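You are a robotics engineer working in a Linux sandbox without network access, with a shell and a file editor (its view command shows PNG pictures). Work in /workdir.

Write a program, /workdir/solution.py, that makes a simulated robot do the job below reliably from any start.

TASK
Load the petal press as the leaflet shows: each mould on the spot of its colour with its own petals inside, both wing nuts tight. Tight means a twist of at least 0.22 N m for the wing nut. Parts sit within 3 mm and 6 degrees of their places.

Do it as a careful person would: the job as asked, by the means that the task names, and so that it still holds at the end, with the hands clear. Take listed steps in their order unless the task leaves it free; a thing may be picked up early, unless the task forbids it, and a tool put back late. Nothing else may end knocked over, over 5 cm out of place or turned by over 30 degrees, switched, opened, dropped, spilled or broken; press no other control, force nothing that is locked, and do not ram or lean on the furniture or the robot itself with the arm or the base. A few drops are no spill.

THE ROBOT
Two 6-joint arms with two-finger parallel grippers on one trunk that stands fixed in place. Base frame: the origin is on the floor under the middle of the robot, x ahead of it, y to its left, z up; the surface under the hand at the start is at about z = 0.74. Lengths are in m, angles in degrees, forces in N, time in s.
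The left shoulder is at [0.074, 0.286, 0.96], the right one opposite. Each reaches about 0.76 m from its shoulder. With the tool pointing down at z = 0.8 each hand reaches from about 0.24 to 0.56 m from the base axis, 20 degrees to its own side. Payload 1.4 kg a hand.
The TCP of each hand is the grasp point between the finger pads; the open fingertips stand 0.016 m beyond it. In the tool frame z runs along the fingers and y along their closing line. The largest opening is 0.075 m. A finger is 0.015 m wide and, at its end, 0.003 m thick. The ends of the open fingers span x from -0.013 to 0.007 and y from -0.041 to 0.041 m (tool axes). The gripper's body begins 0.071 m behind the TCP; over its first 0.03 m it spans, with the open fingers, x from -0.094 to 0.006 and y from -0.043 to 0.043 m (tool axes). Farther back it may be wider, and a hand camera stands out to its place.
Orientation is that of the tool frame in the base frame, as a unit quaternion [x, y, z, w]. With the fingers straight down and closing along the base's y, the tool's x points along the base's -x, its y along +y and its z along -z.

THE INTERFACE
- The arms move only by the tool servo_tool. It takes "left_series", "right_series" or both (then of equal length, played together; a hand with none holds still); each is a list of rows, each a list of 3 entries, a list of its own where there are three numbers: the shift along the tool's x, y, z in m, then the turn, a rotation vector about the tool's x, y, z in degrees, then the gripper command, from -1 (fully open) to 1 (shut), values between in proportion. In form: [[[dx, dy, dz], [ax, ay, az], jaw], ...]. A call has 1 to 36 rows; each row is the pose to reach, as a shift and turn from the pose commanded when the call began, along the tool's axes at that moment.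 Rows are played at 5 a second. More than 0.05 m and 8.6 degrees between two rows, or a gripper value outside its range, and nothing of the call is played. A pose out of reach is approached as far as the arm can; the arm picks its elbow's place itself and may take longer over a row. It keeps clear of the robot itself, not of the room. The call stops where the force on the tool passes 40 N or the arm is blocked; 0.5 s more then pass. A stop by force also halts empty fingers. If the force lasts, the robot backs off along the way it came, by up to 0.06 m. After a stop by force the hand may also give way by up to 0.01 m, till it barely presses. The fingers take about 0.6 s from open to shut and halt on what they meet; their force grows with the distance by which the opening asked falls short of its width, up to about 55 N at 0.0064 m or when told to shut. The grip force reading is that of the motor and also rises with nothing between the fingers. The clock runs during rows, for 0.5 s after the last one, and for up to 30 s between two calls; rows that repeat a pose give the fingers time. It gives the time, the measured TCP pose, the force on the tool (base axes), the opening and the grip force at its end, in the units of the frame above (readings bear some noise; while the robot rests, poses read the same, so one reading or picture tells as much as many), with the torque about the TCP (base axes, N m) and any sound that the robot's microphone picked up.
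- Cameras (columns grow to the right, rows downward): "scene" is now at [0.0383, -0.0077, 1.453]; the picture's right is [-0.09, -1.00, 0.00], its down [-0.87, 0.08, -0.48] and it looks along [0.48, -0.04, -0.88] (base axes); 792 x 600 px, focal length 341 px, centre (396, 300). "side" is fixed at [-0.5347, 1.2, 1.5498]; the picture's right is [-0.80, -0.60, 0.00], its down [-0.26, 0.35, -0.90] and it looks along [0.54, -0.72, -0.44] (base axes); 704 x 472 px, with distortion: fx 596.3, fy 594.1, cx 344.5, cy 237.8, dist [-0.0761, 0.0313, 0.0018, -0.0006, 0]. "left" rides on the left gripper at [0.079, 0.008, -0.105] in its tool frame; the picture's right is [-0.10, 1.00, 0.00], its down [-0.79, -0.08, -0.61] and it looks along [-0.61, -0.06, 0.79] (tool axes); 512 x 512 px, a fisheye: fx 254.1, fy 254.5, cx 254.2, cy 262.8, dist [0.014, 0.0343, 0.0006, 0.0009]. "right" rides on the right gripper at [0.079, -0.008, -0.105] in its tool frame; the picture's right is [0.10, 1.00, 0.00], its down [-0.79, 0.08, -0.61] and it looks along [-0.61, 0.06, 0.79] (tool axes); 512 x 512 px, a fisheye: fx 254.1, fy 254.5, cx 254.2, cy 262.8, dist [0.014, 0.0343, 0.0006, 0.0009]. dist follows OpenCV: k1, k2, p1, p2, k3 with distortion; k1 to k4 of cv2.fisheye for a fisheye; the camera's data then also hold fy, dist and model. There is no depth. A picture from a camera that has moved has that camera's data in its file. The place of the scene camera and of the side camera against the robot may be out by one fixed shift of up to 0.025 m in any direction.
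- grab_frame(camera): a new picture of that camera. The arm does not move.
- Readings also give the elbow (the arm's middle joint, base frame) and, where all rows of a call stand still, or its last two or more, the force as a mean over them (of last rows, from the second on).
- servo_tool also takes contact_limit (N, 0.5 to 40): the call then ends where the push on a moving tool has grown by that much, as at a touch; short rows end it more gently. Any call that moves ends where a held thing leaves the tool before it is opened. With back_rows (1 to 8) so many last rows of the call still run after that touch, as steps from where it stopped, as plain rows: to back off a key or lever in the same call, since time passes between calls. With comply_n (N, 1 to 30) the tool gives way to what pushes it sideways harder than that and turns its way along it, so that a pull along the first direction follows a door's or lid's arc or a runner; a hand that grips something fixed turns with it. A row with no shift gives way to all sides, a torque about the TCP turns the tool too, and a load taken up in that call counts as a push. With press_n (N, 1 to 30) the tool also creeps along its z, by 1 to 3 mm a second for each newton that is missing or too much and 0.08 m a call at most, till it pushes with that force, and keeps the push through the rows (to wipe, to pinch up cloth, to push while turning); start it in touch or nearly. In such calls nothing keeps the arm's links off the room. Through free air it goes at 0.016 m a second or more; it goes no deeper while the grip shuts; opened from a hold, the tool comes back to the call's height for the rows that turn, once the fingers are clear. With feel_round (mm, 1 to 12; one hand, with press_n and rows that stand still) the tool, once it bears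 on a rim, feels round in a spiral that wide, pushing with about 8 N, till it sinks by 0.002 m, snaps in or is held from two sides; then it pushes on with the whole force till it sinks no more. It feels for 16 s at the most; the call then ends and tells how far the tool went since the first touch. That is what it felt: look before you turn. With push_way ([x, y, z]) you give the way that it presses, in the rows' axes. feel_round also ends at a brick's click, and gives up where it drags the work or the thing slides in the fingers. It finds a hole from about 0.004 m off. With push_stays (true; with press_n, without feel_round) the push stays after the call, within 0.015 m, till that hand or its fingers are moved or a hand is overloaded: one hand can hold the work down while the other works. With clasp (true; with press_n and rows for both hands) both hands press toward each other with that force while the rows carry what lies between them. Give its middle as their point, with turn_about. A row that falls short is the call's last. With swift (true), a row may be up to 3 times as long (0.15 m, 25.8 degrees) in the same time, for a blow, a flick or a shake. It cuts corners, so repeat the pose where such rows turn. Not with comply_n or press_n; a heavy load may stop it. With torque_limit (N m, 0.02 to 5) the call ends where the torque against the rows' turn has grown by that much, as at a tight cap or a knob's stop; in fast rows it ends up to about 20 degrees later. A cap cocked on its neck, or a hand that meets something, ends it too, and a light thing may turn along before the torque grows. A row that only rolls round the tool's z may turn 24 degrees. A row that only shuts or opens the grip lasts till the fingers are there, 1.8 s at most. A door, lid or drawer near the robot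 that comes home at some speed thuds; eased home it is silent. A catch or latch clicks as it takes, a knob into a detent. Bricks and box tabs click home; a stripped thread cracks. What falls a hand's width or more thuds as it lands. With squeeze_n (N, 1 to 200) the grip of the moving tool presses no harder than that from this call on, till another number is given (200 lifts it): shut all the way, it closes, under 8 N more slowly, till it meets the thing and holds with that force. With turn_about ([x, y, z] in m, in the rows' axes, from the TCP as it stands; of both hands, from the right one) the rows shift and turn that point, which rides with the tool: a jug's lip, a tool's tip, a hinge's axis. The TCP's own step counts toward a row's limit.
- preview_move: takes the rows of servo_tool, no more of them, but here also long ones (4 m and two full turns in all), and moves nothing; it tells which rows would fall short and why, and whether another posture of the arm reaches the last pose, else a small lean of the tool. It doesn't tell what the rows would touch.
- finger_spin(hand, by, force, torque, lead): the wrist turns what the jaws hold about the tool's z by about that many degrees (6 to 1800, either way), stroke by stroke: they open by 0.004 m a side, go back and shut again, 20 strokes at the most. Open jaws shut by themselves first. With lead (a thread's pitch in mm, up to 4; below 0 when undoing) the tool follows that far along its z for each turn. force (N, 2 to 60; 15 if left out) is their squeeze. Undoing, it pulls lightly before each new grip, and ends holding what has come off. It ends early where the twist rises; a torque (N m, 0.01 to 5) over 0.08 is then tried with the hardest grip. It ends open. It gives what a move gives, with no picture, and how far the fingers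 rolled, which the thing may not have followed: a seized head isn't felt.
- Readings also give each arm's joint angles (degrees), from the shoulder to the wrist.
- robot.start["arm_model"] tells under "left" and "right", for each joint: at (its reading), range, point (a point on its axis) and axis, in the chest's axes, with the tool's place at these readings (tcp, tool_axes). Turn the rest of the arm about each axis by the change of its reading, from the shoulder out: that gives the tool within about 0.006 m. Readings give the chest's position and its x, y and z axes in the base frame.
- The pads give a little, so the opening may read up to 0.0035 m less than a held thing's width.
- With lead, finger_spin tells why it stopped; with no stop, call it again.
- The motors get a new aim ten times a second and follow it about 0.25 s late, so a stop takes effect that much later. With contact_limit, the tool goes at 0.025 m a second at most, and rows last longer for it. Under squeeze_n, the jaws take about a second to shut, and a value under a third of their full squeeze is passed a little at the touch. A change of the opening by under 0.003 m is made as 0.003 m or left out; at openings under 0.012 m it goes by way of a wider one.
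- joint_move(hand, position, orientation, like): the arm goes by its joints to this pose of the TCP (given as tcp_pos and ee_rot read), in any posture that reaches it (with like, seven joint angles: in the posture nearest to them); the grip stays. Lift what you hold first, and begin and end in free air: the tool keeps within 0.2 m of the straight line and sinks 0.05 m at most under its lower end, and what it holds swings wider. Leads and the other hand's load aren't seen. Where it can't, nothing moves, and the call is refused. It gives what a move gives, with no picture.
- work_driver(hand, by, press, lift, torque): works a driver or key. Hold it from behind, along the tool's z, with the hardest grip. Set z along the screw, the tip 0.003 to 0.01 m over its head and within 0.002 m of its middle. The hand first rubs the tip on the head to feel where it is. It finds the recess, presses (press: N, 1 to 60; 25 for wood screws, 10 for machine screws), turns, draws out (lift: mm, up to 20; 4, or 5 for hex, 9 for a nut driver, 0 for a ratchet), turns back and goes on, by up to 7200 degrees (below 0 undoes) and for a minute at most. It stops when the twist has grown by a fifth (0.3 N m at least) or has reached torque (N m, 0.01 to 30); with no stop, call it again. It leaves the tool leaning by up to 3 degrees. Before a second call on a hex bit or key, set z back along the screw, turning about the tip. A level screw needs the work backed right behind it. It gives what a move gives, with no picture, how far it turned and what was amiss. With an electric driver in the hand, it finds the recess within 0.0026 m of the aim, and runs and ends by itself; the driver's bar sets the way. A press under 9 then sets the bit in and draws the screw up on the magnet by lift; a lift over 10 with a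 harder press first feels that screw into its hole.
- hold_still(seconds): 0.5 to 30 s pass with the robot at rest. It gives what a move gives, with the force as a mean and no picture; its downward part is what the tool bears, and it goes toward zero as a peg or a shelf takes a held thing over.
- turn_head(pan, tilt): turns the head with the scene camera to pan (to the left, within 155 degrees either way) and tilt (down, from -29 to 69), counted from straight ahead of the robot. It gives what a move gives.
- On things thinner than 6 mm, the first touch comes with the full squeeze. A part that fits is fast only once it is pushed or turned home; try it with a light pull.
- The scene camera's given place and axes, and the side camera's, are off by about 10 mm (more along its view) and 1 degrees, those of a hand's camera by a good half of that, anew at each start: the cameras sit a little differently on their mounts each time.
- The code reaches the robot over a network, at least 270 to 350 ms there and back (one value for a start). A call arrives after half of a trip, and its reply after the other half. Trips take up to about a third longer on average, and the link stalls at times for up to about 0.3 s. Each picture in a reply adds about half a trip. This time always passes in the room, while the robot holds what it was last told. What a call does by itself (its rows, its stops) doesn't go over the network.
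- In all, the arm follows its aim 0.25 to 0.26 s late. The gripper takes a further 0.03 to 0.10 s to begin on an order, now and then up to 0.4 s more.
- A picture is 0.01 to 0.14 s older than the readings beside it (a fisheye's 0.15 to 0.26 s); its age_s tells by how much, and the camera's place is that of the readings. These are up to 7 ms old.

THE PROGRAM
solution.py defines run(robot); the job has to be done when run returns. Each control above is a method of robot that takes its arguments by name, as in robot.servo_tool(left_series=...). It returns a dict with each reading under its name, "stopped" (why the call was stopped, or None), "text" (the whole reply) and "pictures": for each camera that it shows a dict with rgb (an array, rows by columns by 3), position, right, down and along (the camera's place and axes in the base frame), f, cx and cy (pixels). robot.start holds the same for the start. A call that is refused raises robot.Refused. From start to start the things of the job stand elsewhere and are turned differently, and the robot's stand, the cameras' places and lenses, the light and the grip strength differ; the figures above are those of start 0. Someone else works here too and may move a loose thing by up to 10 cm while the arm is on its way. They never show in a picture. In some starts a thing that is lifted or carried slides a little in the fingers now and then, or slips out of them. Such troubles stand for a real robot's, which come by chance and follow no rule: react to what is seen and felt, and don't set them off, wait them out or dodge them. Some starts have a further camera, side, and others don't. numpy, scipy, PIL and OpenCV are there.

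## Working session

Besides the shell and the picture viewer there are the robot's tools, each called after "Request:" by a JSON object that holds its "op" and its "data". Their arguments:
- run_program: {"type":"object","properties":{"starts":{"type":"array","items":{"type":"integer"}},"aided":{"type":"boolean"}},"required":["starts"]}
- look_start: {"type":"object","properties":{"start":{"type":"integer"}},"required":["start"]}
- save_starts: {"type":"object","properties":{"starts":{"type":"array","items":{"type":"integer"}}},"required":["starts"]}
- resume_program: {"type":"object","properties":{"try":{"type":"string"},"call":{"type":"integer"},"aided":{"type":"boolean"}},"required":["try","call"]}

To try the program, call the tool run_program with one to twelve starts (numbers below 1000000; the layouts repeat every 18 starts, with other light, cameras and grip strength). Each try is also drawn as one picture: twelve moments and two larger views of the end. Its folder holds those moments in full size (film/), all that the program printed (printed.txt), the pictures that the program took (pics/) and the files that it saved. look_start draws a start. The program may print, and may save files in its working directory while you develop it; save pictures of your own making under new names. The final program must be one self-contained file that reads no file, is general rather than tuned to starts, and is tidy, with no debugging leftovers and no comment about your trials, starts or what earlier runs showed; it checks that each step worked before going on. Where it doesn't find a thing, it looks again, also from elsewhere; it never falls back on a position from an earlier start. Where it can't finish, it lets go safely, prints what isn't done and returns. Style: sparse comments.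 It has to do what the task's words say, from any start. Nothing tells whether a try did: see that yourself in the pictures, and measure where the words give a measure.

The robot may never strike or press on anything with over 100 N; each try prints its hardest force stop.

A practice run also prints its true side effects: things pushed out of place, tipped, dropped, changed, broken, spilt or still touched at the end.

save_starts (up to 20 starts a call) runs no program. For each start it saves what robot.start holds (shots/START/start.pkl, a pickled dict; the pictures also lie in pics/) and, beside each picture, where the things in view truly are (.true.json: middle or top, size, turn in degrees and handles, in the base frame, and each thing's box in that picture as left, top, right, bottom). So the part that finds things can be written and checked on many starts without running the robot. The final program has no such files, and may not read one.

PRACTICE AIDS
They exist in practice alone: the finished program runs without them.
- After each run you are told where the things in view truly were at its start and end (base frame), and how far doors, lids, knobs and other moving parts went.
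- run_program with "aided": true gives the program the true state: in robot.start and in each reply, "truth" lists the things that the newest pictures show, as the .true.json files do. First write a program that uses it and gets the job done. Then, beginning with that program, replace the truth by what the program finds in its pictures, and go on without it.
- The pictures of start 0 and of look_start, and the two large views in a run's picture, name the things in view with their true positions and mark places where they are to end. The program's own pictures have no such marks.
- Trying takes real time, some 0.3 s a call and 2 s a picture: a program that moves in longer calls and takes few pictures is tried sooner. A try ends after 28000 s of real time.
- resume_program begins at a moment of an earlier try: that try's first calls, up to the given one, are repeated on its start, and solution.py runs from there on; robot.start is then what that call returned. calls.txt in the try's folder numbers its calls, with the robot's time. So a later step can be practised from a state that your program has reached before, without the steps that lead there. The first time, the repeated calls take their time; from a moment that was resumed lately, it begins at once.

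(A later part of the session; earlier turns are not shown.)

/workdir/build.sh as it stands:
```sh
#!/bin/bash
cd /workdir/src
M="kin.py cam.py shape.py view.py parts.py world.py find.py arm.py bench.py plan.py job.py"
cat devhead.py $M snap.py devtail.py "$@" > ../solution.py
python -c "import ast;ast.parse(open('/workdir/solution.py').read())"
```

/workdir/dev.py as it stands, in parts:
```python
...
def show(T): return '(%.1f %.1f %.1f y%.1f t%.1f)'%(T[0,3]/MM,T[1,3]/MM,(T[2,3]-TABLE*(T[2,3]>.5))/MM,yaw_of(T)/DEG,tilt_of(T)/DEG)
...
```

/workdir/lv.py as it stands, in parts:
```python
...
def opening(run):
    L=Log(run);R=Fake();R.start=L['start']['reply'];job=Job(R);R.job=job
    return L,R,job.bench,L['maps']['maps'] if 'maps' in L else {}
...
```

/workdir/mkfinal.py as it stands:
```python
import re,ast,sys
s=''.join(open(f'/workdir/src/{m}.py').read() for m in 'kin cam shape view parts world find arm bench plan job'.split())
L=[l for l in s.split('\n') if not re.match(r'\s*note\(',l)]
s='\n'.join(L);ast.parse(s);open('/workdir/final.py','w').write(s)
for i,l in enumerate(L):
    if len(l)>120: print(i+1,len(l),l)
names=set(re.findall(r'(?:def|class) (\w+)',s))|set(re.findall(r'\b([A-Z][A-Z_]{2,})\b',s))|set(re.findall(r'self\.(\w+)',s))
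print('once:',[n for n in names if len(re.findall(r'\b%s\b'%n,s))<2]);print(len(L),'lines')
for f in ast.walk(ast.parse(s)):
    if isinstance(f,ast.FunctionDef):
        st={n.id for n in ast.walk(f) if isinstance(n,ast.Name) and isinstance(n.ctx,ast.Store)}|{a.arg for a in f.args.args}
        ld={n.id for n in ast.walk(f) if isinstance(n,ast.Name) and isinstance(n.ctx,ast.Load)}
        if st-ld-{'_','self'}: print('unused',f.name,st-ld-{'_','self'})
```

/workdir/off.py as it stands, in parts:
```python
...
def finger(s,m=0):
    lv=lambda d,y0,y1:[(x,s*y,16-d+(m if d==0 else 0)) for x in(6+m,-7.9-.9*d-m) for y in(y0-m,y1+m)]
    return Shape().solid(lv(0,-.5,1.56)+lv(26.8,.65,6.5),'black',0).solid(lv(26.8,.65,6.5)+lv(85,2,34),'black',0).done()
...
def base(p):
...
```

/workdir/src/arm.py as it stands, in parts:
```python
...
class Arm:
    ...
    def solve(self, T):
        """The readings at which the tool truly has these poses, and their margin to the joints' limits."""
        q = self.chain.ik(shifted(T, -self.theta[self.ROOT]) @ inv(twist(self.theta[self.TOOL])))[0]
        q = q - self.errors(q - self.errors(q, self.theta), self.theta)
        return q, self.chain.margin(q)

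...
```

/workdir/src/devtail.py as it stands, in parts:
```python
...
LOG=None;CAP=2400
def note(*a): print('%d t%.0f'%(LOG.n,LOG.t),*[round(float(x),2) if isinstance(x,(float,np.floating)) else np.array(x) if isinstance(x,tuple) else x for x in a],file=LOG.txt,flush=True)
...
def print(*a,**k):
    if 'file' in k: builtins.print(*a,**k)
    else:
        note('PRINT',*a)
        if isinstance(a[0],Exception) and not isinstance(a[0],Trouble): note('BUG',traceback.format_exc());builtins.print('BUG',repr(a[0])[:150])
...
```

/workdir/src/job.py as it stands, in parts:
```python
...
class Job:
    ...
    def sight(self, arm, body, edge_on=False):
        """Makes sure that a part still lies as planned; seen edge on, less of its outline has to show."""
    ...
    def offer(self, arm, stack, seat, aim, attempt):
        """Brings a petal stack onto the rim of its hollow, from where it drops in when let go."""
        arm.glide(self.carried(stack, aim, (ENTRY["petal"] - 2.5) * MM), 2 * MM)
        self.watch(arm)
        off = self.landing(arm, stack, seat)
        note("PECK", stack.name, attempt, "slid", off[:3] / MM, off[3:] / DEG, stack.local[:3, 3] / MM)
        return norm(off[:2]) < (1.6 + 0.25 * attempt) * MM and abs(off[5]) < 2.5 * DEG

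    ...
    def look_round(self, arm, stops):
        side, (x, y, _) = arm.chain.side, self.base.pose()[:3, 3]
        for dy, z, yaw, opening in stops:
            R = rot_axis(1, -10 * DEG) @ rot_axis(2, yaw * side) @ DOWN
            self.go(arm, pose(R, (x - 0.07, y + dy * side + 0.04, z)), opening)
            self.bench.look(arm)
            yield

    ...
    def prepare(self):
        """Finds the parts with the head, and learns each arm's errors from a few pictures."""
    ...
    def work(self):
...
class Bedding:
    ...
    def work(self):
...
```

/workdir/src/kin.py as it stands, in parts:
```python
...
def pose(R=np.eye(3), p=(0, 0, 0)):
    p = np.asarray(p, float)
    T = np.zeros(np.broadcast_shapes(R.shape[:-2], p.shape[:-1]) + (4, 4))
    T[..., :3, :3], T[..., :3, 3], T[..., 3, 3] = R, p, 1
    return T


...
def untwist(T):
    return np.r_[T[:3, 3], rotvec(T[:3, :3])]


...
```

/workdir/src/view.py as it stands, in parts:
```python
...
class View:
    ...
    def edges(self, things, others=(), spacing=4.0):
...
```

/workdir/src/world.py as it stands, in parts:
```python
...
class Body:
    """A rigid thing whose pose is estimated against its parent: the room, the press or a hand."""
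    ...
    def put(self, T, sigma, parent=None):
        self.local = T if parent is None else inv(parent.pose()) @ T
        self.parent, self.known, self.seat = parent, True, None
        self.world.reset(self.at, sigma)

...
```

```bash
cd /workdir && cat src/x4.py; echo ------; cat src/x5.py; echo -----; cat mock.py | head -70; cat runs/020_start90/printed.txt; cat ed.py; env | grep -i thread
```

```text
def main(job):
    s=int(os.getcwd().split('start')[-1]);g=np.random.default_rng(s);B=job.bench;OUT=[]
    for arm in B.arms: arm.parked=arm.anchor(arm.rest)
    arm=B.arms[s%2];arm.play([arm.ready]);F=arm.FRICTION
    alt=lambda a:[v*(-1)**i for i,v in enumerate(a)]
    while LOG.t<330:
        T=pose(rot_axis(2,g.uniform(-1.5,1.5))@rot_axis(1,-g.uniform(0,.4))@DOWN,(g.uniform(.3,.45),g.uniform(-.25,.4)*arm.chain.side,.875))
        if min(arm.solve(raised(T,h))[1] for h in(0,.012))<6*DEG: continue
        arm.settle([arm.near(raised(T,.03))])
        for v in g.permutation(7):
            T=shifted(T,g.normal(0,1,3)*MM*(1,1,0))
            arm.settle([arm.near(raised(T,.012),0.)]);q0=arm.q
            P=lambda n:[arm.near(raised(T,h),0.)-arm.bias for h in np.linspace(.012,0,n+1)[1:]]
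            def dith(n,a): p=P(n);p+=[p[-1]]*(len(a)+1-n);arm.play([q+k*F for q,k in zip(p,alt(a)+[0])])
            if v==0: arm.glide(T,2.5*MM)
            if v==1: dith(5,[1.5]*5+[1.5,1.4,1.3,1.2,1.1])
            if v==2: dith(5,[2]*5+[2,1.75,1.5,1.25,1])
            if v==3: dith(5,[1]*10)
            if v==4: p=[q+arm.bias for q in P(5)];arm.play(arm.led(p)+[p[-1]-arm.bias+k*F for k in alt(np.linspace(2,1,6))+[0]])
            if v==5: dith(5,list(np.linspace(3,1,10)))
            if v==6: p=[q+arm.bias for q in P(2)];arm.play(arm.led(p)+[p[-1]-arm.bias]*2)
            OUT.append((v,q0,arm.q,arm.near(T,0.),arm.near(raised(T,.012),0.),arm.bias.copy(),arm.chain.side))
        pickle.dump(OUT,open('out.pkl','wb'))
------
def main(job):
    global CAP
    s=int(os.getcwd().split('start')[-1]);CAP=1500;B=job.bench;rng=np.random.default_rng(s);job.prepare()
    k=s%4
    seq=[[B.sleeves[0],B.nuts[0],B.lowers[k]],[B.nuts[0],B.petals[k],B.sleeves[0]],[B.lids[k],B.sleeves[0],B.petals[k]],
         [B.petals[k],B.lowers[k],B.nuts[0]],[B.sleeves[0],B.washers[0],B.lids[k]],[B.bar,B.nuts[0],B.petals[k]]][s%6]
    def hold(body):
        stage=[st for st in job.stages if body in st][0]
        for i in range(7):
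            try:
                if B.changed or not body.known: job.search([body])
                move=job.next_move(stage,[body]);job.failures.append(move)
                if body.fallen(): job.place(move);job.failures.pop();note('RIGHTED',body.name,body.known,show(body.pose()),body.support)
                else: job.pick(move);job.failures.pop();return move
            except Trouble as t: print(t);job.recover()
    def drop(move):
        arm,body=move.arm,move.body
        if body.kind in('sleeve','nut'):
            path=route(B,arm,raised(move.end,.08)@inv(body.local));n=min(rng.integers(2,12),max(len(path)-5,1))
            arm.play(path[:n]+[(q,arm.width+.012) for q in path[n:n+3]])
        else:
            near=[b for b in(*B.lids,*B.lowers,B.base,B.board) if b is not body and b.known]
            near.sort(key=lambda b:norm((b.pose()-body.pose())[:2,3])-b.shape.radius*.6);o=near[rng.integers(2)]
            C=apply(o.pose(),o.shape.rows[:,:3]);C=C[np.argsort(norm((C-body.pose()[:3,3])[:,:2]))[:len(C)//4]];c=C[rng.integers(len(C))]
            T=body.pose().copy();T[:2,3]=c[:2]+.006*unit((c-o.pose()[:3,3])[:2]);T[2,3]=TABLE+rng.uniform(.04,.07)+.05*(body.kind=='bar')
            if body.kind=='bar': T[:2,3]=body.pose()[:2,3]+(.05,0)
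            job.go(arm,T@inv(body.local));arm.jaws(arm.width+.012)
        note('DROPPED',body.name,show(body.pose()))
    for body in seq:
        for rep in range(3):
            move=hold(body);note('HOLD',body.name,rep,move is not None);builtins.print(body.name,rep,move is not None,round(LOG.t),end='; ')
            if move is None: break
            try:
                if rep==2: job.set_down(move.arm,body,move.start);break
                drop(move)
            except Trouble as t: print(t)
            move.arm.jaws(0.0);job.recover()
-----
"""dry run of the job on explored layouts (layouts.pkl), with ideal arms and no pictures: mock.py 0 1 2 [v] [r=seed]"""
from lv import *
import dev
V='v' in sys.argv;O=dict(a.split('=') for a in sys.argv if '=' in a);LAY=pickle.load(open('layouts.pkl','rb'))
def nt(*a):
    if V or a[0] in('PLAN','WRENCH'): OUT.append(a)
dev.note=nt
R=opening('009_start0')[1];R.Refused=KeyError
def dry(s,seed):
    job=Job(R);B=job.bench;restore(B,*LAY[s]);stat=dict(rows=0,gap=(9,))
    if seed:
        g=np.random.default_rng(seed*100+s)
        for b in B.lowers+B.lids+B.nuts: b.local=b.local@flat(0,0,0,g.uniform(0,6.3))
        if g.random()<.3: B.base.local=B.base.local@flat(0,0,0,math.pi)
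    for b in B.parts:
        if not b.known: b.put(flat(.548,-.372,TABLE),1e-3)
    def play(s,path,**k):
        qs=[s.q]
        for e in path:
            q,s.opening=e if isinstance(e,tuple) else (e,s.opening)
            qs+=[(qs[-1]+q)/2,q];stat['rows']+=1
        if len(path)>6:
            r=Room(B,B.parts+[B.board],.7,-.015);pass;r.ROBOT_FRONT=-1;r.AMPLE=1;w=B.wall;B.wall=w+(0,0,0,.015)
            Ts=np.array([s.pose(q=q) for q in qs]);g=r.hand(s,Ts,s.width)/MM-15;B.wall=w;tag=OUT[-1][1][:12] if OUT else ''
            stat['gap']=min(stat['gap'],(round(float(g[-1]),1),tag))
            mid=(norm((Ts-Ts[0])[:,:2,3])>.035)&(norm((Ts-Ts[-1])[:,:2,3])>.035)
            if mid.any():
                stat['mid']=min(stat.get('mid',(99,)),(round(float(g[mid].min()),1),tag))
                r=Room(B,[s.holding],berth=-1);r.ROBOT_FRONT=-1
                for d in(0,10,20,30):
                    if r.laden(s,raised(Ts[mid],-d*MM)).min()<4*MM: stat['dip']=min(stat.get('dip',(99,)),(d,tag))
        s.q=s.goal=q;s.parked=False
        if 'squeeze_n' in k: s.width=job.w
        elif s.opening>0: s.width=s.opening
    Arm.play=play;Arm.led=lambda s,p:list(p);Arm.strain=lambda *a,**k:0;Arm.anchor=lambda *a:True
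    def look(s,arm,wanted=None):
        for b in s.parts: b.seen,b.support=20,1.
    def confirm(s,view,arm,body,T,sigma,least): body.move(T);return True
    def survey(s): s.changed=False
    Bench.look=look;Bench.survey=survey;Bench.picture=Bench.follow=lambda *a:None;Bench.confirm=confirm
    g0=job.grasp;turn={}
    def grasp(arm,body,grip): job.w=grip.width-MM;return g0(arm,body,grip)
    def stroke(s):
        r=s.heading(s.arm.pose())-s.low;s.arm.play(s.swing(s.arm.pose(),s.low));turn[s.nut]=turn.get(s.nut,[])+[round(r/DEG)];return sum(turn[s.nut])>2100
    job.grasp=grasp;Tightening.stroke=stroke;job.PATIENCE=4
    t=time.time()
    for arm in B.arms[::-1]: list(job.look_round(arm, ((0.15, 0.92, 0.0, 0.075), (0.25, 0.88, 0.9, 0.0), (0.12, 0.87, -1.3, 0.04))))
    job.work();print('==',s,seed,round(time.time()-t),'s',stat,[len(v) for v in turn.values()]);return job
if __name__=='__main__':
  for s in [int(a) for a in sys.argv[1:] if a.isdigit()]:
   for seed in eval(O.get('r','[0]')):
    OUT=[];seen=set();dev.print=lambda *a:(str(a) in seen or 'loaded' in str(a) or 'Not done' in str(a) or print(*a),seen.add(str(a)))
    dry(s,seed)
    if V:
        for o in OUT: print(*o)
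    elif 'q' not in sys.argv: print('   ',' '.join('%s:%s%d/%.0f%s'%(o[1][:3],o[2][0],o[3],o[5],('x' if o[4]==44 else '')+('' if o[6] else '>')) if o[0]=='PLAN' else 'W%s%d/%d'%(o[1][0],o[2],o[4]-o[3]) for o in OUT if o[0]!='PLAN' or o[5]>5 or not o[6]))
[] t 2284
real 4045 cpu 145 calls 815
"""ed.py < script ; edits: old text, '==>' , new text, '--' between edits; the source file is found by itself"""
import sys,re
t=sys.stdin.read();open('/workdir/last.ed','w').write(t)
F={p:open(p).read() for p in ['/workdir/src/%s.py'%f for f in 'kin cam shape view parts world find arm bench plan job snap devtail'.split()]}
for e in re.split(r'^--\n',t,flags=re.M):
    a,b=re.split(r'^==>\n',e,flags=re.M)
    if b: a,b=a[:-1],b[:-1]
    assert sum(s.count(a) for s in F.values())==1,([s.count(a) for s in F.values()],a[:90])
    F={p:s.replace(a,b) for p,s in F.items()}
for p,s in F.items(): compile(s,p,'exec')
for p,s in F.items(): open(p,'w').write(s)
```

```bash
cd /workdir && python ed.py <<'E'
            finger.put(self.pose() @ pose(p=self.SKIN + (0, side * self.width / 2, 0)), 1e-5 + np.eye(6)[1] * 1e-4, self)
==>
            T = self.pose() @ pose(p=self.SKIN + (0, side * self.width / 2, 0))
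            finger.put(T, 1e-5 + np.eye(6)[1] * 1e-4, self)
--
                x = untwist(start @ T)
                rows.append([x[:3].tolist(), np.degrees(x[3:]).tolist(), float(np.clip(1 - 2 * opening / self.WIDE, -1, 1))])
==>
                x, jaw = untwist(start @ T), np.clip(1 - 2 * opening / self.WIDE, -1, 1)
                rows.append([x[:3].tolist(), np.degrees(x[3:]).tolist(), float(jaw)])
--
        self.widths, self.leans, self.extra, self.rough = np.array([(g.width, g.lean, g.cost, g.rough) for g in grips]).T
==>
        self.widths, self.leans, self.extra, self.rough = np.transpose(
            [(g.width, g.lean, g.cost, g.rough) for g in grips])
--
            tour = self.look_round(arm, [(dy, 0.95, yaw, arm.WIDE) for dy, yaw in ((0.2, 0.3), (0.4, -0.2), (0.3, 1.2), (0.1, -1.2))])
==>
            tour = self.look_round(arm, SEARCH_TOUR)
--
            list(self.look_round(arm, ((0.15, 0.92, 0.0, 0.075), (0.25, 0.88, 0.9, 0.0), (0.12, 0.87, -1.3, 0.04))))
==>
            list(self.look_round(arm, FIRST_TOUR))
--
DEEP_PECKS = [(10, 4.5), (18, 12)]
==>
DEEP_PECKS = [(10, 4.5), (18, 12)]
# Where a hand looks from: its distance beside the press, height, heading and opening.
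FIRST_TOUR = [(0.15, 0.92, 0.0, 0.075), (0.25, 0.88, 0.9, 0.0), (0.12, 0.87, -1.3, 0.04)]
SEARCH_TOUR = [(0.2, 0.95, 0.3, 0.075), (0.4, 0.95, -0.2, 0.075), (0.3, 0.95, 1.2, 0.075), (0.1, 0.95, -1.2, 0.075)]
--
        q, room = self.solve(pose(leans @ T[:3, :3], T[:3, 3] - steps[:, 1:] * out))
==>
        q = self.solve(pose(leans @ T[:3, :3], T[:3, 3] - steps[:, 1:] * out))[0]
--
    def peck(self, arm, body, seat, aim, attempt):
==>
    def peck(self, arm, body, seat, aim):
--
            note("PECK", body.name, attempt, (entry
==>
            note("PECK", body.name, (entry
--
            if (self.offer if body.kind == "petal" else self.peck)(arm, body, seat, aim, attempt):
==>
            if self.offer(arm, body, seat, aim, attempt) if body.kind == "petal" else self.peck(arm, body, seat, aim):
--
import math
from collections import namedtuple
==>
"""Loads the petal press: lower moulds, petals, lids, sleeves, clamp bar, washers, wing nuts.

The parts are found with the head camera and then followed in the hand cameras by fitting their modelled edges.
The same fits correct the arms' readings, so that every grip and every placement is steered and checked by sight.
"""
import math
from collections import namedtuple
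E
python mkfinal.py
cat > src/x6.py <<'E'
def main(job):
    global CAP
    CAP=650;B=job.bench;job.prepare();h0=job.height;s0=job.start_thread;cnt=[0];T0=B.base.pose()
    def height(b,s): return h0(b,s)+(0.006 if b in job.screwed and cnt[0]<=2 else 0)
    def st(arm,nut,seat):
        cnt[0]+=1;r=s0(arm,nut,seat);builtins.print('thread',cnt[0],r,round(LOG.t),end='; ')
        if cnt[0]==2:
            def gone():
                del nut.gone;return True
            nut.gone=gone
        return r
    job.height=height;job.start_thread=st
    job.stages=[B.nuts];job.undone=lambda:[] if any(b.seat is not None for b in B.nuts) else ['nut']
    job.work();builtins.print(show(T0),show(B.base.pose()))
E
./build.sh x6.py; python mock.py 2
```

```text
once: ['__getitem__', 'BORDER_REPLICATE', 'CC_STAT_AREA', 'INTER_LINEAR', 'MORPH_OPEN', 'MORPH_ELLIPSE', '__len__']
2299 lines
== 2 0 59 s {'rows': 7244, 'gap': (3.0, 'blue lid'), 'mid': (35.0, 'white lid')} [13, 24]
    blu:l34/7x yel:l8/8> whi:l0/12> whi:l28/8x tea:l44/15x> tea:r15/6x pin:r34/6 whi:l28/5x yel:l0/7x> blu:l0/12x> blu:r-20/8 tea:l34/12> tea:r22/5 cla:r28/6 was:r34/6 nut:r39/8 Wr14/190 Wl34/120
```

Request:
{"op": "run_program", "data": {"starts": [91,103,22,95,97], "aided": true}}

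```text
start 91: the program ran to its end; ended at 157 s after 52 calls; force stops 0; side effects: pp nut is still touched; picture: runs/021_start91/film.png
truly, at the start (base frame, m): petal press base middle [0.41, -0.017, 0.782], turned 84.0 degrees; white lower mould middle [0.518, 0.297, 0.753], turned 25.0 degrees; cosmos petal stack middle [0.445, -0.267, 0.759], turned -87.0 degrees; white mould lid middle [0.318, 0.2, 0.747], turned 143.0 degrees; blue lower mould middle [0.319, 0.323, 0.753], turned 49.0 degrees; rose petal stack middle [0.452, -0.37, 0.759], turned -87.0 degrees; blue mould lid middle [0.428, 0.434, 0.747], turned 60.0 degrees; teal lower mould middle [0.441, 0.345, 0.753], turned 100.0 degrees; poppy petal stack middle [0.443, -0.215, 0.759], turned -87.0 degrees; teal mould lid middle [0.592, 0.425, 0.747], turned -62.0 degrees; yellow lower mould middle [0.429, 0.234, 0.753], turned -29.0 degrees; lily petal stack middle [0.448, -0.319, 0.759], turned -87.0 degrees; yellow mould lid middle [0.342, 0.447, 0.747], turned 24.0 degrees; clamp bar middle [0.307, -0.037, 0.747], turned 94.0 degrees; stop sleeve middle [0.495, 0.063, 0.757], turned 66.0 degrees; thick washer middle [0.325, -0.295, 0.743], turned -148.0 degrees
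truly, at the end (base frame, m): petal press base middle [0.41, -0.017, 0.782], turned 84.0 degrees; white lower mould middle [0.518, 0.297, 0.753], turned 25.0 degrees; cosmos petal stack middle [0.445, -0.267, 0.759], turned -87.0 degrees; white mould lid middle [0.318, 0.2, 0.747], turned 143.0 degrees; blue lower mould middle [0.319, 0.323, 0.753], turned 49.0 degrees; rose petal stack middle [0.452, -0.37, 0.759], turned -87.0 degrees; blue mould lid middle [0.428, 0.434, 0.747], turned 60.0 degrees; teal lower mould middle [0.441, 0.345, 0.753], turned 100.0 degrees; poppy petal stack middle [0.443, -0.215, 0.759], turned -87.0 degrees; teal mould lid middle [0.592, 0.425, 0.747], turned -62.0 degrees; yellow lower mould middle [0.429, 0.234, 0.753], turned -29.0 degrees; lily petal stack middle [0.448, -0.319, 0.759], turned -87.0 degrees; yellow mould lid middle [0.342, 0.447, 0.747], turned 24.0 degrees; clamp bar middle [0.307, -0.037, 0.747], turned 94.0 degrees; stop sleeve middle [0.495, 0.063, 0.757], turned 66.0 degrees; thick washer middle [0.325, -0.295, 0.743], turned -148.0 degrees
thread 1 False 138; thread 2 False 157; BUG AttributeError("Can't get local object 'main.<locals>.st.<locals>.gone'")
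BUG AttributeError("Can't get local object 'main.<locals>.st.<locals>.gone'")
BUG AttributeError("Can't get local object 'main.<locals>.st.<locals>.gone'")
BUG AttributeError("Can't get local object 'main.<locals>.st.<locals>.gone'")
BUG AttributeError("Can't get local object 'main.<locals>.st.<locals>.gone'")
BUG AttributeError("Can't get local object 'main.<locals>.st.<locals>.gone'")
BUG AttributeError("Can't get local object 'main.<locals>.st.<locals>.gone'")
BUG AttributeError("Can't get local object 'main.<locals>.st.<locals>.gone'")
BUG AttributeError("Can't get local object 'main.<locals>.st.<locals>.gone'")
BUG AttributeError("Can't get local object 'main.<locals>.st.<locals>.gone'")
BUG AttributeError("Can't get local object 'main.<locals>.st.<locals>.gone'")
BUG AttributeError("Can't get local object 'main.<locals>.st.<locals>.gone'")
BUG AttributeError("Can't get local object 'main.<locals>.st.<locals>.gone'")
BUG AttributeError("Can't get local object 'main.<locals>.st.<locals>.gone'")
BUG AttributeError("Can't get local object 'main.<locals>.st.<locals>.gone'")
BUG AttributeError("Can't get local object 'main.<locals>.st.<locals>.gone'")
(410.1 -19.9 -0.0 y84.0 t0.0) (410.2 -19.7 -0.0 y83.9 t0.0)
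real 287 cpu 13 calls 52

start 103: the program ran to its end; ended at 158 s after 52 calls; force stops 0; side effects: pp nut is still touched; picture: runs/021_start103/film.png
truly, at the start (base frame, m): petal press base middle [0.496, 0.042, 0.782], turned -94.0 degrees; white lower mould middle [0.51, 0.45, 0.753], turned 93.0 degrees; cosmos petal stack middle [0.486, -0.213, 0.759], turned -89.0 degrees; white mould lid middle [0.365, 0.258, 0.747], turned -98.0 degrees; blue lower mould middle [0.513, 0.246, 0.753], turned 13.0 degrees; rose petal stack middle [0.489, -0.317, 0.759], turned -89.0 degrees; blue mould lid middle [0.373, 0.494, 0.747], turned -113.0 degrees; teal lower mould middle [0.595, 0.339, 0.753], turned 180.0 degrees; poppy petal stack middle [0.486, -0.161, 0.759], turned -89.0 degrees; teal mould lid middle [0.349, 0.393, 0.747], turned 89.0 degrees; yellow lower mould middle [0.49, 0.334, 0.753], turned -15.0 degrees; lily petal stack middle [0.487, -0.265, 0.759], turned -89.0 degrees; yellow mould lid middle [0.607, 0.459, 0.747], turned 35.0 degrees; clamp bar middle [0.403, 0.053, 0.747], turned 89.0 degrees; stop sleeve middle [0.418, -0.116, 0.757], turned 179.0 degrees; thick washer middle [0.359, -0.22, 0.743], turned -74.0 degrees
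truly, at the end (base frame, m): petal press base middle [0.496, 0.042, 0.782], turned -94.0 degrees; white lower mould middle [0.51, 0.45, 0.753], turned 93.0 degrees; cosmos petal stack middle [0.486, -0.213, 0.759], turned -89.0 degrees; white mould lid middle [0.365, 0.258, 0.747], turned -98.0 degrees; blue lower mould middle [0.513, 0.246, 0.753], turned 13.0 degrees; rose petal stack middle [0.489, -0.317, 0.759], turned -89.0 degrees; blue mould lid middle [0.373, 0.494, 0.747], turned -113.0 degrees; teal lower mould middle [0.595, 0.339, 0.753], turned 180.0 degrees; poppy petal stack middle [0.486, -0.161, 0.759], turned -89.0 degrees; teal mould lid middle [0.349, 0.393, 0.747], turned 89.0 degrees; yellow lower mould middle [0.49, 0.334, 0.753], turned -15.0 degrees; lily petal stack middle [0.487, -0.265, 0.759], turned -89.0 degrees; yellow mould lid middle [0.607, 0.459, 0.747], turned 35.0 degrees; clamp bar middle [0.403, 0.053, 0.747], turned 89.0 degrees; stop sleeve middle [0.418, -0.116, 0.757], turned 179.0 degrees; thick washer middle [0.359, -0.22, 0.743], turned -74.0 degrees
thread 1 False 139; thread 2 False 158; BUG AttributeError("Can't get local object 'main.<locals>.st.<locals>.gone'")
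BUG AttributeError("Can't get local object 'main.<locals>.st.<locals>.gone'")
BUG AttributeError("Can't get local object 'main.<locals>.st.<locals>.gone'")
BUG AttributeError("Can't get local object 'main.<locals>.st.<locals>.gone'")
BUG AttributeError("Can't get local object 'main.<locals>.st.<locals>.gone'")
BUG AttributeError("Can't get local object 'main.<locals>.st.<locals>.gone'")
BUG AttributeError("Can't get local object 'main.<locals>.st.<locals>.gone'")
BUG AttributeError("Can't get local object 'main.<locals>.st.<locals>.gone'")
BUG AttributeError("Can't get local object 'main.<locals>.st.<locals>.gone'")
BUG AttributeError("Can't get local object 'main.<locals>.st.<locals>.gone'")
BUG AttributeError("Can't get local object 'main.<locals>.st.<locals>.gone'")
BUG AttributeError("Can't get local object 'main.<locals>.st.<locals>.gone'")
BUG AttributeError("Can't get local object 'main.<locals>.st.<locals>.gone'")
BUG AttributeError("Can't get local object 'main.<locals>.st.<locals>.gone'")
BUG AttributeError("Can't get local object 'main.<locals>.st.<locals>.gone'")
BUG AttributeError("Can't get local object 'main.<locals>.st.<locals>.gone'")
(488.0 41.6 0.0 y-93.7 t0.0) (490.8 42.3 -0.0 y-93.8 t0.0)
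real 290 cpu 13 calls 52

start 22: the program ran to its end; ended at 194 s after 65 calls; force stops 0; side effects: pp nut is still touched; picture: runs/021_start22/film.png
truly, at the start (base frame, m): petal press base middle [0.408, -0.109, 0.782], turned -89.0 degrees; white lower mould middle [0.491, 0.115, 0.753], turned -69.0 degrees; cosmos petal stack middle [0.34, -0.365, 0.759], turned -83.0 degrees; white mould lid middle [0.268, 0.258, 0.747], turned 170.0 degrees; blue lower mould middle [0.408, 0.106, 0.753], turned -97.0 degrees; rose petal stack middle [0.355, -0.468, 0.759], turned -83.0 degrees; blue mould lid middle [0.235, 0.359, 0.747], turned -22.0 degrees; teal lower mould middle [0.523, 0.258, 0.753], turned -117.0 degrees; poppy petal stack middle [0.335, -0.313, 0.759], turned -83.0 degrees; teal mould lid middle [0.292, 0.155, 0.747], turned 125.0 degrees; yellow lower mould middle [0.317, 0.353, 0.753], turned -44.0 degrees; lily petal stack middle [0.348, -0.416, 0.759], turned -83.0 degrees; yellow mould lid middle [0.416, 0.198, 0.747], turned 6.0 degrees; clamp bar middle [0.262, -0.126, 0.747], turned -92.0 degrees; stop sleeve middle [0.248, -0.502, 0.757], turned -48.0 degrees; thick washer middle [0.318, -0.178, 0.743], turned 46.0 degrees
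truly, at the end (base frame, m): petal press base middle [0.408, -0.109, 0.782], turned -89.0 degrees; white lower mould middle [0.491, 0.115, 0.753], turned -69.0 degrees; cosmos petal stack middle [0.34, -0.365, 0.759], turned -83.0 degrees; white mould lid middle [0.268, 0.258, 0.747], turned 170.0 degrees; blue lower mould middle [0.408, 0.106, 0.753], turned -97.0 degrees; rose petal stack middle [0.355, -0.468, 0.759], turned -83.0 degrees; blue mould lid middle [0.235, 0.359, 0.747], turned -22.0 degrees; teal lower mould middle [0.523, 0.258, 0.753], turned -117.0 degrees; poppy petal stack middle [0.335, -0.313, 0.759], turned -83.0 degrees; teal mould lid middle [0.292, 0.155, 0.747], turned 125.0 degrees; yellow lower mould middle [0.317, 0.353, 0.753], turned -44.0 degrees; lily petal stack middle [0.348, -0.416, 0.759], turned -83.0 degrees; yellow mould lid middle [0.416, 0.198, 0.747], turned 6.0 degrees; clamp bar middle [0.262, -0.126, 0.747], turned -92.0 degrees; stop sleeve middle [0.248, -0.502, 0.757], turned -48.0 degrees; thick washer middle [0.318, -0.178, 0.743], turned 46.0 degrees
thread 1 False 148; thread 2 False 194; BUG AttributeError("Can't get local object 'main.<locals>.st.<locals>.gone'")
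BUG AttributeError("Can't get local object 'main.<locals>.st.<locals>.gone'")
BUG AttributeError("Can't get local object 'main.<locals>.st.<locals>.gone'")
BUG AttributeError("Can't get local object 'main.<locals>.st.<locals>.gone'")
BUG AttributeError("Can't get local object 'main.<locals>.st.<locals>.gone'")
BUG AttributeError("Can't get local object 'main.<locals>.st.<locals>.gone'")
BUG AttributeError("Can't get local object 'main.<locals>.st.<locals>.gone'")
BUG AttributeError("Can't get local object 'main.<locals>.st.<locals>.gone'")
BUG AttributeError("Can't get local object 'main.<locals>.st.<locals>.gone'")
BUG AttributeError("Can't get local object 'main.<locals>.st.<locals>.gone'")
BUG AttributeError("Can't get local object 'main.<locals>.st.<locals>.gone'")
BUG AttributeError("Can't get local object 'main.<locals>.st.<locals>.gone'")
BUG AttributeError("Can't get local object 'main.<locals>.st.<locals>.gone'")
BUG AttributeError("Can't get local object 'main.<locals>.st.<locals>.gone'")
BUG AttributeError("Can't get local object 'main.<locals>.st.<locals>.gone'")
BUG AttributeError("Can't get local object 'main.<locals>.st.<locals>.gone'")
(400.6 -106.6 -0.0 y-89.0 t0.0) (398.8 -105.2 0.0 y-88.9 t0.1)
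real 354 cpu 17 calls 65

start 95: the program ran to its end; ended at 186 s after 64 calls; force stops 0; side effects: pp nut is still touched; picture: runs/021_start95/film.png
truly, at the start (base frame, m): petal press base middle [0.522, -0.111, 0.782], turned -89.0 degrees; white lower mould middle [0.593, 0.345, 0.753], turned -50.0 degrees; cosmos petal stack middle [0.544, -0.394, 0.759], turned -95.0 degrees; white mould lid middle [0.42, 0.062, 0.747], turned -78.0 degrees; blue lower mould middle [0.573, 0.193, 0.753], turned -179.0 degrees; rose petal stack middle [0.537, -0.498, 0.759], turned -95.0 degrees; blue mould lid middle [0.392, 0.239, 0.747], turned -67.0 degrees; teal lower mould middle [0.48, 0.28, 0.753], turned -115.0 degrees; poppy petal stack middle [0.55, -0.342, 0.759], turned -95.0 degrees; teal mould lid middle [0.417, 0.153, 0.747], turned 37.0 degrees; yellow lower mould middle [0.664, 0.195, 0.753], turned 137.0 degrees; lily petal stack middle [0.541, -0.446, 0.759], turned -95.0 degrees; yellow mould lid middle [0.554, 0.096, 0.747], turned 86.0 degrees; clamp bar middle [0.431, -0.145, 0.747], turned -89.0 degrees; stop sleeve middle [0.379, -0.097, 0.757], turned -51.0 degrees; thick washer middle [0.394, -0.332, 0.743], turned -6.0 degrees
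truly, at the end (base frame, m): petal press base middle [0.521, -0.111, 0.782], turned -90.0 degrees; white lower mould middle [0.593, 0.345, 0.753], turned -50.0 degrees; cosmos petal stack middle [0.544, -0.394, 0.759], turned -95.0 degrees; white mould lid middle [0.42, 0.062, 0.747], turned -78.0 degrees; blue lower mould middle [0.573, 0.193, 0.753], turned -179.0 degrees; rose petal stack middle [0.537, -0.498, 0.759], turned -95.0 degrees; blue mould lid middle [0.392, 0.239, 0.747], turned -67.0 degrees; teal lower mould middle [0.48, 0.28, 0.753], turned -115.0 degrees; poppy petal stack middle [0.55, -0.342, 0.759], turned -95.0 degrees; teal mould lid middle [0.417, 0.153, 0.747], turned 37.0 degrees; yellow lower mould middle [0.664, 0.195, 0.753], turned 137.0 degrees; lily petal stack middle [0.541, -0.446, 0.759], turned -95.0 degrees; yellow mould lid middle [0.554, 0.096, 0.747], turned 86.0 degrees; clamp bar middle [0.431, -0.145, 0.747], turned -89.0 degrees; stop sleeve middle [0.379, -0.097, 0.757], turned -51.0 degrees; thick washer middle [0.394, -0.332, 0.743], turned -6.0 degrees
thread 1 False 150; thread 2 False 186; BUG AttributeError("Can't get local object 'main.<locals>.st.<locals>.gone'")
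BUG AttributeError("Can't get local object 'main.<locals>.st.<locals>.gone'")
BUG AttributeError("Can't get local object 'main.<locals>.st.<locals>.gone'")
BUG AttributeError("Can't get local object 'main.<locals>.st.<locals>.gone'")
BUG AttributeError("Can't get local object 'main.<locals>.st.<locals>.gone'")
BUG AttributeError("Can't get local object 'main.<locals>.st.<locals>.gone'")
BUG AttributeError("Can't get local object 'main.<locals>.st.<locals>.gone'")
BUG AttributeError("Can't get local object 'main.<locals>.st.<locals>.gone'")
BUG AttributeError("Can't get local object 'main.<locals>.st.<locals>.gone'")
BUG AttributeError("Can't get local object 'main.<locals>.st.<locals>.gone'")
BUG AttributeError("Can't get local object 'main.<locals>.st.<locals>.gone'")
BUG AttributeError("Can't get local object 'main.<locals>.st.<locals>.gone'")
BUG AttributeError("Can't get local object 'main.<locals>.st.<locals>.gone'")
BUG AttributeError("Can't get local object 'main.<locals>.st.<locals>.gone'")
BUG AttributeError("Can't get local object 'main.<locals>.st.<locals>.gone'")
BUG AttributeError("Can't get local object 'main.<locals>.st.<locals>.gone'")
(516.1 -111.6 -0.0 y-89.8 t0.0) (516.7 -111.6 -0.0 y-90.0 t0.1)
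real 312 cpu 13 calls 64

start 97: the program ran to its end; ended at 167 s after 58 calls; force stops 0; side effects: pp nut is still touched; picture: runs/021_start97/film.png
truly, at the start (base frame, m): petal press base middle [0.508, -0.094, 0.782], turned -88.0 degrees; white lower mould middle [0.69, 0.231, 0.753], turned -164.0 degrees; cosmos petal stack middle [0.537, -0.353, 0.759], turned -86.0 degrees; white mould lid middle [0.603, 0.352, 0.747], turned 159.0 degrees; blue lower mould middle [0.566, 0.115, 0.753], turned -132.0 degrees; rose petal stack middle [0.547, -0.456, 0.759], turned -86.0 degrees; blue mould lid middle [0.497, 0.338, 0.747], turned 49.0 degrees; teal lower mould middle [0.395, 0.324, 0.753], turned -176.0 degrees; poppy petal stack middle [0.535, -0.301, 0.759], turned -86.0 degrees; teal mould lid middle [0.415, 0.121, 0.747], turned -49.0 degrees; yellow lower mould middle [0.696, 0.129, 0.753], turned -174.0 degrees; lily petal stack middle [0.542, -0.404, 0.759], turned -86.0 degrees; yellow mould lid middle [0.481, 0.254, 0.747], turned 147.0 degrees; clamp bar middle [0.408, -0.113, 0.747], turned 94.0 degrees; stop sleeve middle [0.39, -0.405, 0.757], turned 0.0 degrees; thick washer middle [0.466, -0.49, 0.743], turned -72.0 degrees
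truly, at the end (base frame, m): petal press base middle [0.508, -0.094, 0.782], turned -88.0 degrees; white lower mould middle [0.69, 0.231, 0.753], turned -164.0 degrees; cosmos petal stack middle [0.537, -0.353, 0.759], turned -86.0 degrees; white mould lid middle [0.603, 0.352, 0.747], turned 159.0 degrees; blue lower mould middle [0.566, 0.115, 0.753], turned -132.0 degrees; rose petal stack middle [0.547, -0.456, 0.759], turned -86.0 degrees; blue mould lid middle [0.497, 0.338, 0.747], turned 49.0 degrees; teal lower mould middle [0.395, 0.324, 0.753], turned -176.0 degrees; poppy petal stack middle [0.535, -0.301, 0.759], turned -86.0 degrees; teal mould lid middle [0.415, 0.121, 0.747], turned -49.0 degrees; yellow lower mould middle [0.696, 0.129, 0.753], turned -174.0 degrees; lily petal stack middle [0.542, -0.404, 0.759], turned -86.0 degrees; yellow mould lid middle [0.481, 0.254, 0.747], turned 147.0 degrees; clamp bar middle [0.408, -0.113, 0.747], turned 94.0 degrees; stop sleeve middle [0.39, -0.405, 0.757], turned 0.0 degrees; thick washer middle [0.466, -0.49, 0.743], turned -72.0 degrees
thread 1 False 149; thread 2 False 167; BUG AttributeError("Can't get local object 'main.<locals>.st.<locals>.gone'")
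BUG AttributeError("Can't get local object 'main.<locals>.st.<locals>.gone'")
BUG AttributeError("Can't get local object 'main.<locals>.st.<locals>.gone'")
BUG AttributeError("Can't get local object 'main.<locals>.st.<locals>.gone'")
BUG AttributeError("Can't get local object 'main.<locals>.st.<locals>.gone'")
BUG AttributeError("Can't get local object 'main.<locals>.st.<locals>.gone'")
BUG AttributeError("Can't get local object 'main.<locals>.st.<locals>.gone'")
BUG AttributeError("Can't get local object 'main.<locals>.st.<locals>.gone'")
BUG AttributeError("Can't get local object 'main.<locals>.st.<locals>.gone'")
BUG AttributeError("Can't get local object 'main.<locals>.st.<locals>.gone'")
BUG AttributeError("Can't get local object 'main.<locals>.st.<locals>.gone'")
BUG AttributeError("Can't get local object 'main.<locals>.st.<locals>.gone'")
BUG AttributeError("Can't get local object 'main.<locals>.st.<locals>.gone'")
BUG AttributeError("Can't get local object 'main.<locals>.st.<locals>.gone'")
BUG AttributeError("Can't get local object 'main.<locals>.st.<locals>.gone'")
BUG AttributeError("Can't get local object 'main.<locals>.st.<locals>.gone'")
(515.0 -94.7 -0.0 y-88.2 t0.0) (514.5 -93.5 -0.0 y-88.0 t0.1)
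real 287 cpu 13 calls 58
```

```bash
cd /workdir; for s in 91 103 22 95 97; do echo == $s; grep -E "PECK|THREAD" runs/021_start$s/notes.txt | cut -c1-75; done
cat > src/x6.py <<'E'
def main(job):
    global CAP
    CAP=650;B=job.bench;job.prepare();h0=job.height;s0=job.start_thread;cnt=[0];T0=B.base.pose();flag=[];g0=Body.gone;job.PATIENCE=4
    def height(b,s): return h0(b,s)+(0.006 if b in job.screwed and cnt[0]<=1 else 0)
    def st(arm,nut,seat):
        cnt[0]+=1;r=s0(arm,nut,seat);builtins.print('thread',cnt[0],r,round(LOG.t),end='; ')
        if cnt[0]==1: flag.append(nut)
        return r
    Body.gone=lambda b:bool(b in flag and flag.pop()) or g0(b)
    job.height=height;job.start_thread=st
    job.stages=[B.nuts];job.undone=lambda:[] if any(b.seat is not None for b in B.nuts) else ['nut']
    job.work();builtins.print(show(T0),show(B.base.pose()))
E
./build.sh x6.py
```

```text
== 91
36 t119 PECK nut 1 1.2 [-0.3 -0.4 12.8] [-0.1  0.1 -0.1] 0.71 [-0.9  0.1 18
40 t127 PECK nut 1 7.38 [1.  0.1 6.6] [-0.   0.4  0.1] 0.79 [-0.7  0.1 18.1
43 t133 THREAD 6.62 12.9
48 t146 PECK nut 1 7.02 [0.8 0.  7. ] [ 0.1  0.5 -0.4] 0.78 [-0.4  0.2 17.8
51 t152 THREAD 6.98 12.97
== 103
40 t128 PECK nut 1 8.21 [0.5 0.4 5.8] [-0.   0.4  0. ] 0.77 [-1.   0.3 17.4
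43 t134 THREAD 5.79 12.1
48 t148 PECK nut 1 8.18 [0.4 0.3 5.8] [ 0.1  0.  -0.3] 0.63 [-0.9  0.4 17.2
51 t154 THREAD 5.82 12.06
== 22
41 t137 PECK nut 1 7.75 [-0.3 -0.2  6.3] [-0.1  0.6  0.1] 0.65 [ 1.   0.8 1
44 t143 THREAD 6.25 11.66
49 t157 PECK nut 1 1.42 [-1.7  1.4 12.6] [-0.2  0.3 -0.7] 0.69 [ 1.1  0.8 1
53 t166 PECK nut 1 0.82 [ 1.3 -1.  13.2] [-0.3  0.1 -0.2] 0.67 [ 1.1  0.8 1
57 t174 PECK nut 1 1.1 [ 1.   1.4 12.9] [-0.1  0.2 -0.2] 0.68 [ 1.1  0.8 17
61 t183 PECK nut 1 7.68 [-0.3 -0.3  6.3] [-0.3  0.2 -0.2] 0.63 [ 1.   0.8 1
64 t189 THREAD 6.32 11.64
== 95
44 t140 PECK nut 1 8.16 [-0.   0.3  5.8] [-0.1 -0.1 -0.3] 0.79 [ 1.1  0.5 1
47 t146 THREAD 5.84 11.98
52 t159 PECK nut 1 1.83 [ 1.1 -1.2 12.2] [-0.3  0.1 -0.2] 0.82 [ 0.9  0.6 1
56 t167 PECK nut 1 1.84 [ 0.7 -2.4 12.2] [-0.5  0.2 -0.2] 0.78 [ 0.9  0.6 1
60 t176 PECK nut 1 8.41 [0.2 0.4 5.6] [-0.1  0.2  0. ] 0.89 [ 1.   0.6 19.6
63 t182 THREAD 5.59 11.92
== 97
46 t138 PECK nut 2 5.65 [-0.2 -0.9  8.3] [-0.1  0.2 -0.1] 0.73 [ 0.4  0.4 1
49 t144 THREAD 8.35 13.84
54 t157 PECK nut 2 5.82 [-0.4 -0.7  8.2] [ 0.3 -0.1 -0.4] 0.71 [ 0.5  0.5 1
57 t162 THREAD 8.18 13.89
```

Request:
{"op": "run_program", "data": {"starts": [91,103,97], "aided": true}}

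```text
start 91: the program ran to its end; ended at 233 s after 83 calls; force stops 0; side effects: none; picture: runs/022_start91/film.png
truly, at the start (base frame, m): petal press base middle [0.41, -0.017, 0.782], turned 84.0 degrees; white lower mould middle [0.518, 0.297, 0.753], turned 25.0 degrees; cosmos petal stack middle [0.445, -0.267, 0.759], turned -87.0 degrees; white mould lid middle [0.318, 0.2, 0.747], turned 143.0 degrees; blue lower mould middle [0.319, 0.323, 0.753], turned 49.0 degrees; rose petal stack middle [0.452, -0.37, 0.759], turned -87.0 degrees; blue mould lid middle [0.428, 0.434, 0.747], turned 60.0 degrees; teal lower mould middle [0.441, 0.345, 0.753], turned 100.0 degrees; poppy petal stack middle [0.443, -0.215, 0.759], turned -87.0 degrees; teal mould lid middle [0.592, 0.425, 0.747], turned -62.0 degrees; yellow lower mould middle [0.429, 0.234, 0.753], turned -29.0 degrees; lily petal stack middle [0.448, -0.319, 0.759], turned -87.0 degrees; yellow mould lid middle [0.342, 0.447, 0.747], turned 24.0 degrees; clamp bar middle [0.307, -0.037, 0.747], turned 94.0 degrees; stop sleeve middle [0.495, 0.063, 0.757], turned 66.0 degrees; thick washer middle [0.325, -0.295, 0.743], turned -148.0 degrees
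truly, at the end (base frame, m): petal press base middle [0.41, -0.017, 0.782], turned 84.0 degrees; white lower mould middle [0.518, 0.297, 0.753], turned 25.0 degrees; cosmos petal stack middle [0.445, -0.267, 0.759], turned -87.0 degrees; white mould lid middle [0.318, 0.2, 0.747], turned 143.0 degrees; blue lower mould middle [0.319, 0.323, 0.753], turned 49.0 degrees; rose petal stack middle [0.452, -0.37, 0.759], turned -87.0 degrees; blue mould lid middle [0.428, 0.434, 0.747], turned 60.0 degrees; teal lower mould middle [0.441, 0.345, 0.753], turned 100.0 degrees; poppy petal stack middle [0.443, -0.215, 0.759], turned -87.0 degrees; teal mould lid middle [0.592, 0.425, 0.747], turned -62.0 degrees; yellow lower mould middle [0.429, 0.234, 0.753], turned -29.0 degrees; lily petal stack middle [0.448, -0.319, 0.759], turned -87.0 degrees; yellow mould lid middle [0.342, 0.447, 0.747], turned 24.0 degrees; clamp bar middle [0.307, -0.037, 0.747], turned 94.0 degrees; stop sleeve middle [0.495, 0.063, 0.757], turned 66.0 degrees; thick washer middle [0.325, -0.295, 0.743], turned -148.0 degrees
thread 1 False 135; thread 2 True 215; (410.6 -18.7 -0.0 y84.0 t0.0) (412.2 -19.7 -0.0 y83.8 t0.1)
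real 370 cpu 18 calls 83

start 103: the program ran to its end; ended at 260 s after 94 calls; force stops 0; side effects: none; picture: runs/022_start103/film.png
truly, at the start (base frame, m): petal press base middle [0.496, 0.042, 0.782], turned -94.0 degrees; white lower mould middle [0.51, 0.45, 0.753], turned 93.0 degrees; cosmos petal stack middle [0.486, -0.213, 0.759], turned -89.0 degrees; white mould lid middle [0.365, 0.258, 0.747], turned -98.0 degrees; blue lower mould middle [0.513, 0.246, 0.753], turned 13.0 degrees; rose petal stack middle [0.489, -0.317, 0.759], turned -89.0 degrees; blue mould lid middle [0.373, 0.494, 0.747], turned -113.0 degrees; teal lower mould middle [0.595, 0.339, 0.753], turned 180.0 degrees; poppy petal stack middle [0.486, -0.161, 0.759], turned -89.0 degrees; teal mould lid middle [0.349, 0.393, 0.747], turned 89.0 degrees; yellow lower mould middle [0.49, 0.334, 0.753], turned -15.0 degrees; lily petal stack middle [0.487, -0.265, 0.759], turned -89.0 degrees; yellow mould lid middle [0.607, 0.459, 0.747], turned 35.0 degrees; clamp bar middle [0.403, 0.053, 0.747], turned 89.0 degrees; stop sleeve middle [0.418, -0.116, 0.757], turned 179.0 degrees; thick washer middle [0.359, -0.22, 0.743], turned -74.0 degrees
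truly, at the end (base frame, m): petal press base middle [0.496, 0.042, 0.782], turned -94.0 degrees; white lower mould middle [0.51, 0.45, 0.753], turned 93.0 degrees; cosmos petal stack middle [0.486, -0.213, 0.759], turned -89.0 degrees; white mould lid middle [0.365, 0.258, 0.747], turned -98.0 degrees; blue lower mould middle [0.513, 0.246, 0.753], turned 13.0 degrees; rose petal stack middle [0.489, -0.317, 0.759], turned -89.0 degrees; blue mould lid middle [0.373, 0.494, 0.747], turned -113.0 degrees; teal lower mould middle [0.595, 0.339, 0.753], turned 180.0 degrees; poppy petal stack middle [0.486, -0.161, 0.759], turned -89.0 degrees; teal mould lid middle [0.349, 0.393, 0.747], turned 89.0 degrees; yellow lower mould middle [0.49, 0.334, 0.753], turned -15.0 degrees; lily petal stack middle [0.487, -0.265, 0.759], turned -89.0 degrees; yellow mould lid middle [0.607, 0.459, 0.747], turned 35.0 degrees; clamp bar middle [0.403, 0.053, 0.747], turned 89.0 degrees; stop sleeve middle [0.418, -0.116, 0.757], turned 179.0 degrees; thick washer middle [0.359, -0.22, 0.743], turned -74.0 degrees
thread 1 False 165; thread 2 True 243; (487.2 42.4 -0.0 y-93.7 t0.0) (490.1 43.5 -0.0 y-93.8 t0.1)
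real 432 cpu 19 calls 94

start 97: the program ran to its end; ended at 271 s after 98 calls; force stops 0; side effects: none; picture: runs/022_start97/film.png
truly, at the start (base frame, m): petal press base middle [0.508, -0.094, 0.782], turned -88.0 degrees; white lower mould middle [0.69, 0.231, 0.753], turned -164.0 degrees; cosmos petal stack middle [0.537, -0.353, 0.759], turned -86.0 degrees; white mould lid middle [0.603, 0.352, 0.747], turned 159.0 degrees; blue lower mould middle [0.566, 0.115, 0.753], turned -132.0 degrees; rose petal stack middle [0.547, -0.456, 0.759], turned -86.0 degrees; blue mould lid middle [0.497, 0.338, 0.747], turned 49.0 degrees; teal lower mould middle [0.395, 0.324, 0.753], turned -176.0 degrees; poppy petal stack middle [0.535, -0.301, 0.759], turned -86.0 degrees; teal mould lid middle [0.415, 0.121, 0.747], turned -49.0 degrees; yellow lower mould middle [0.696, 0.129, 0.753], turned -174.0 degrees; lily petal stack middle [0.542, -0.404, 0.759], turned -86.0 degrees; yellow mould lid middle [0.481, 0.254, 0.747], turned 147.0 degrees; clamp bar middle [0.408, -0.113, 0.747], turned 94.0 degrees; stop sleeve middle [0.39, -0.405, 0.757], turned 0.0 degrees; thick washer middle [0.466, -0.49, 0.743], turned -72.0 degrees
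truly, at the end (base frame, m): petal press base middle [0.508, -0.094, 0.782], turned -88.0 degrees; white lower mould middle [0.69, 0.231, 0.753], turned -164.0 degrees; cosmos petal stack middle [0.537, -0.353, 0.759], turned -86.0 degrees; white mould lid middle [0.603, 0.352, 0.747], turned 159.0 degrees; blue lower mould middle [0.566, 0.115, 0.753], turned -132.0 degrees; rose petal stack middle [0.547, -0.456, 0.759], turned -86.0 degrees; blue mould lid middle [0.497, 0.338, 0.747], turned 49.0 degrees; teal lower mould middle [0.395, 0.324, 0.753], turned -176.0 degrees; poppy petal stack middle [0.535, -0.301, 0.759], turned -86.0 degrees; teal mould lid middle [0.415, 0.121, 0.747], turned -49.0 degrees; yellow lower mould middle [0.696, 0.129, 0.753], turned -174.0 degrees; lily petal stack middle [0.542, -0.404, 0.759], turned -86.0 degrees; yellow mould lid middle [0.481, 0.254, 0.747], turned 147.0 degrees; clamp bar middle [0.408, -0.113, 0.747], turned 94.0 degrees; stop sleeve middle [0.39, -0.405, 0.757], turned 0.0 degrees; thick washer middle [0.466, -0.49, 0.743], turned -72.0 degrees
thread 1 False 165; thread 2 True 253; (515.9 -95.2 -0.0 y-88.3 t0.0) (515.6 -94.0 -0.0 y-88.0 t0.2)
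real 456 cpu 21 calls 98
```

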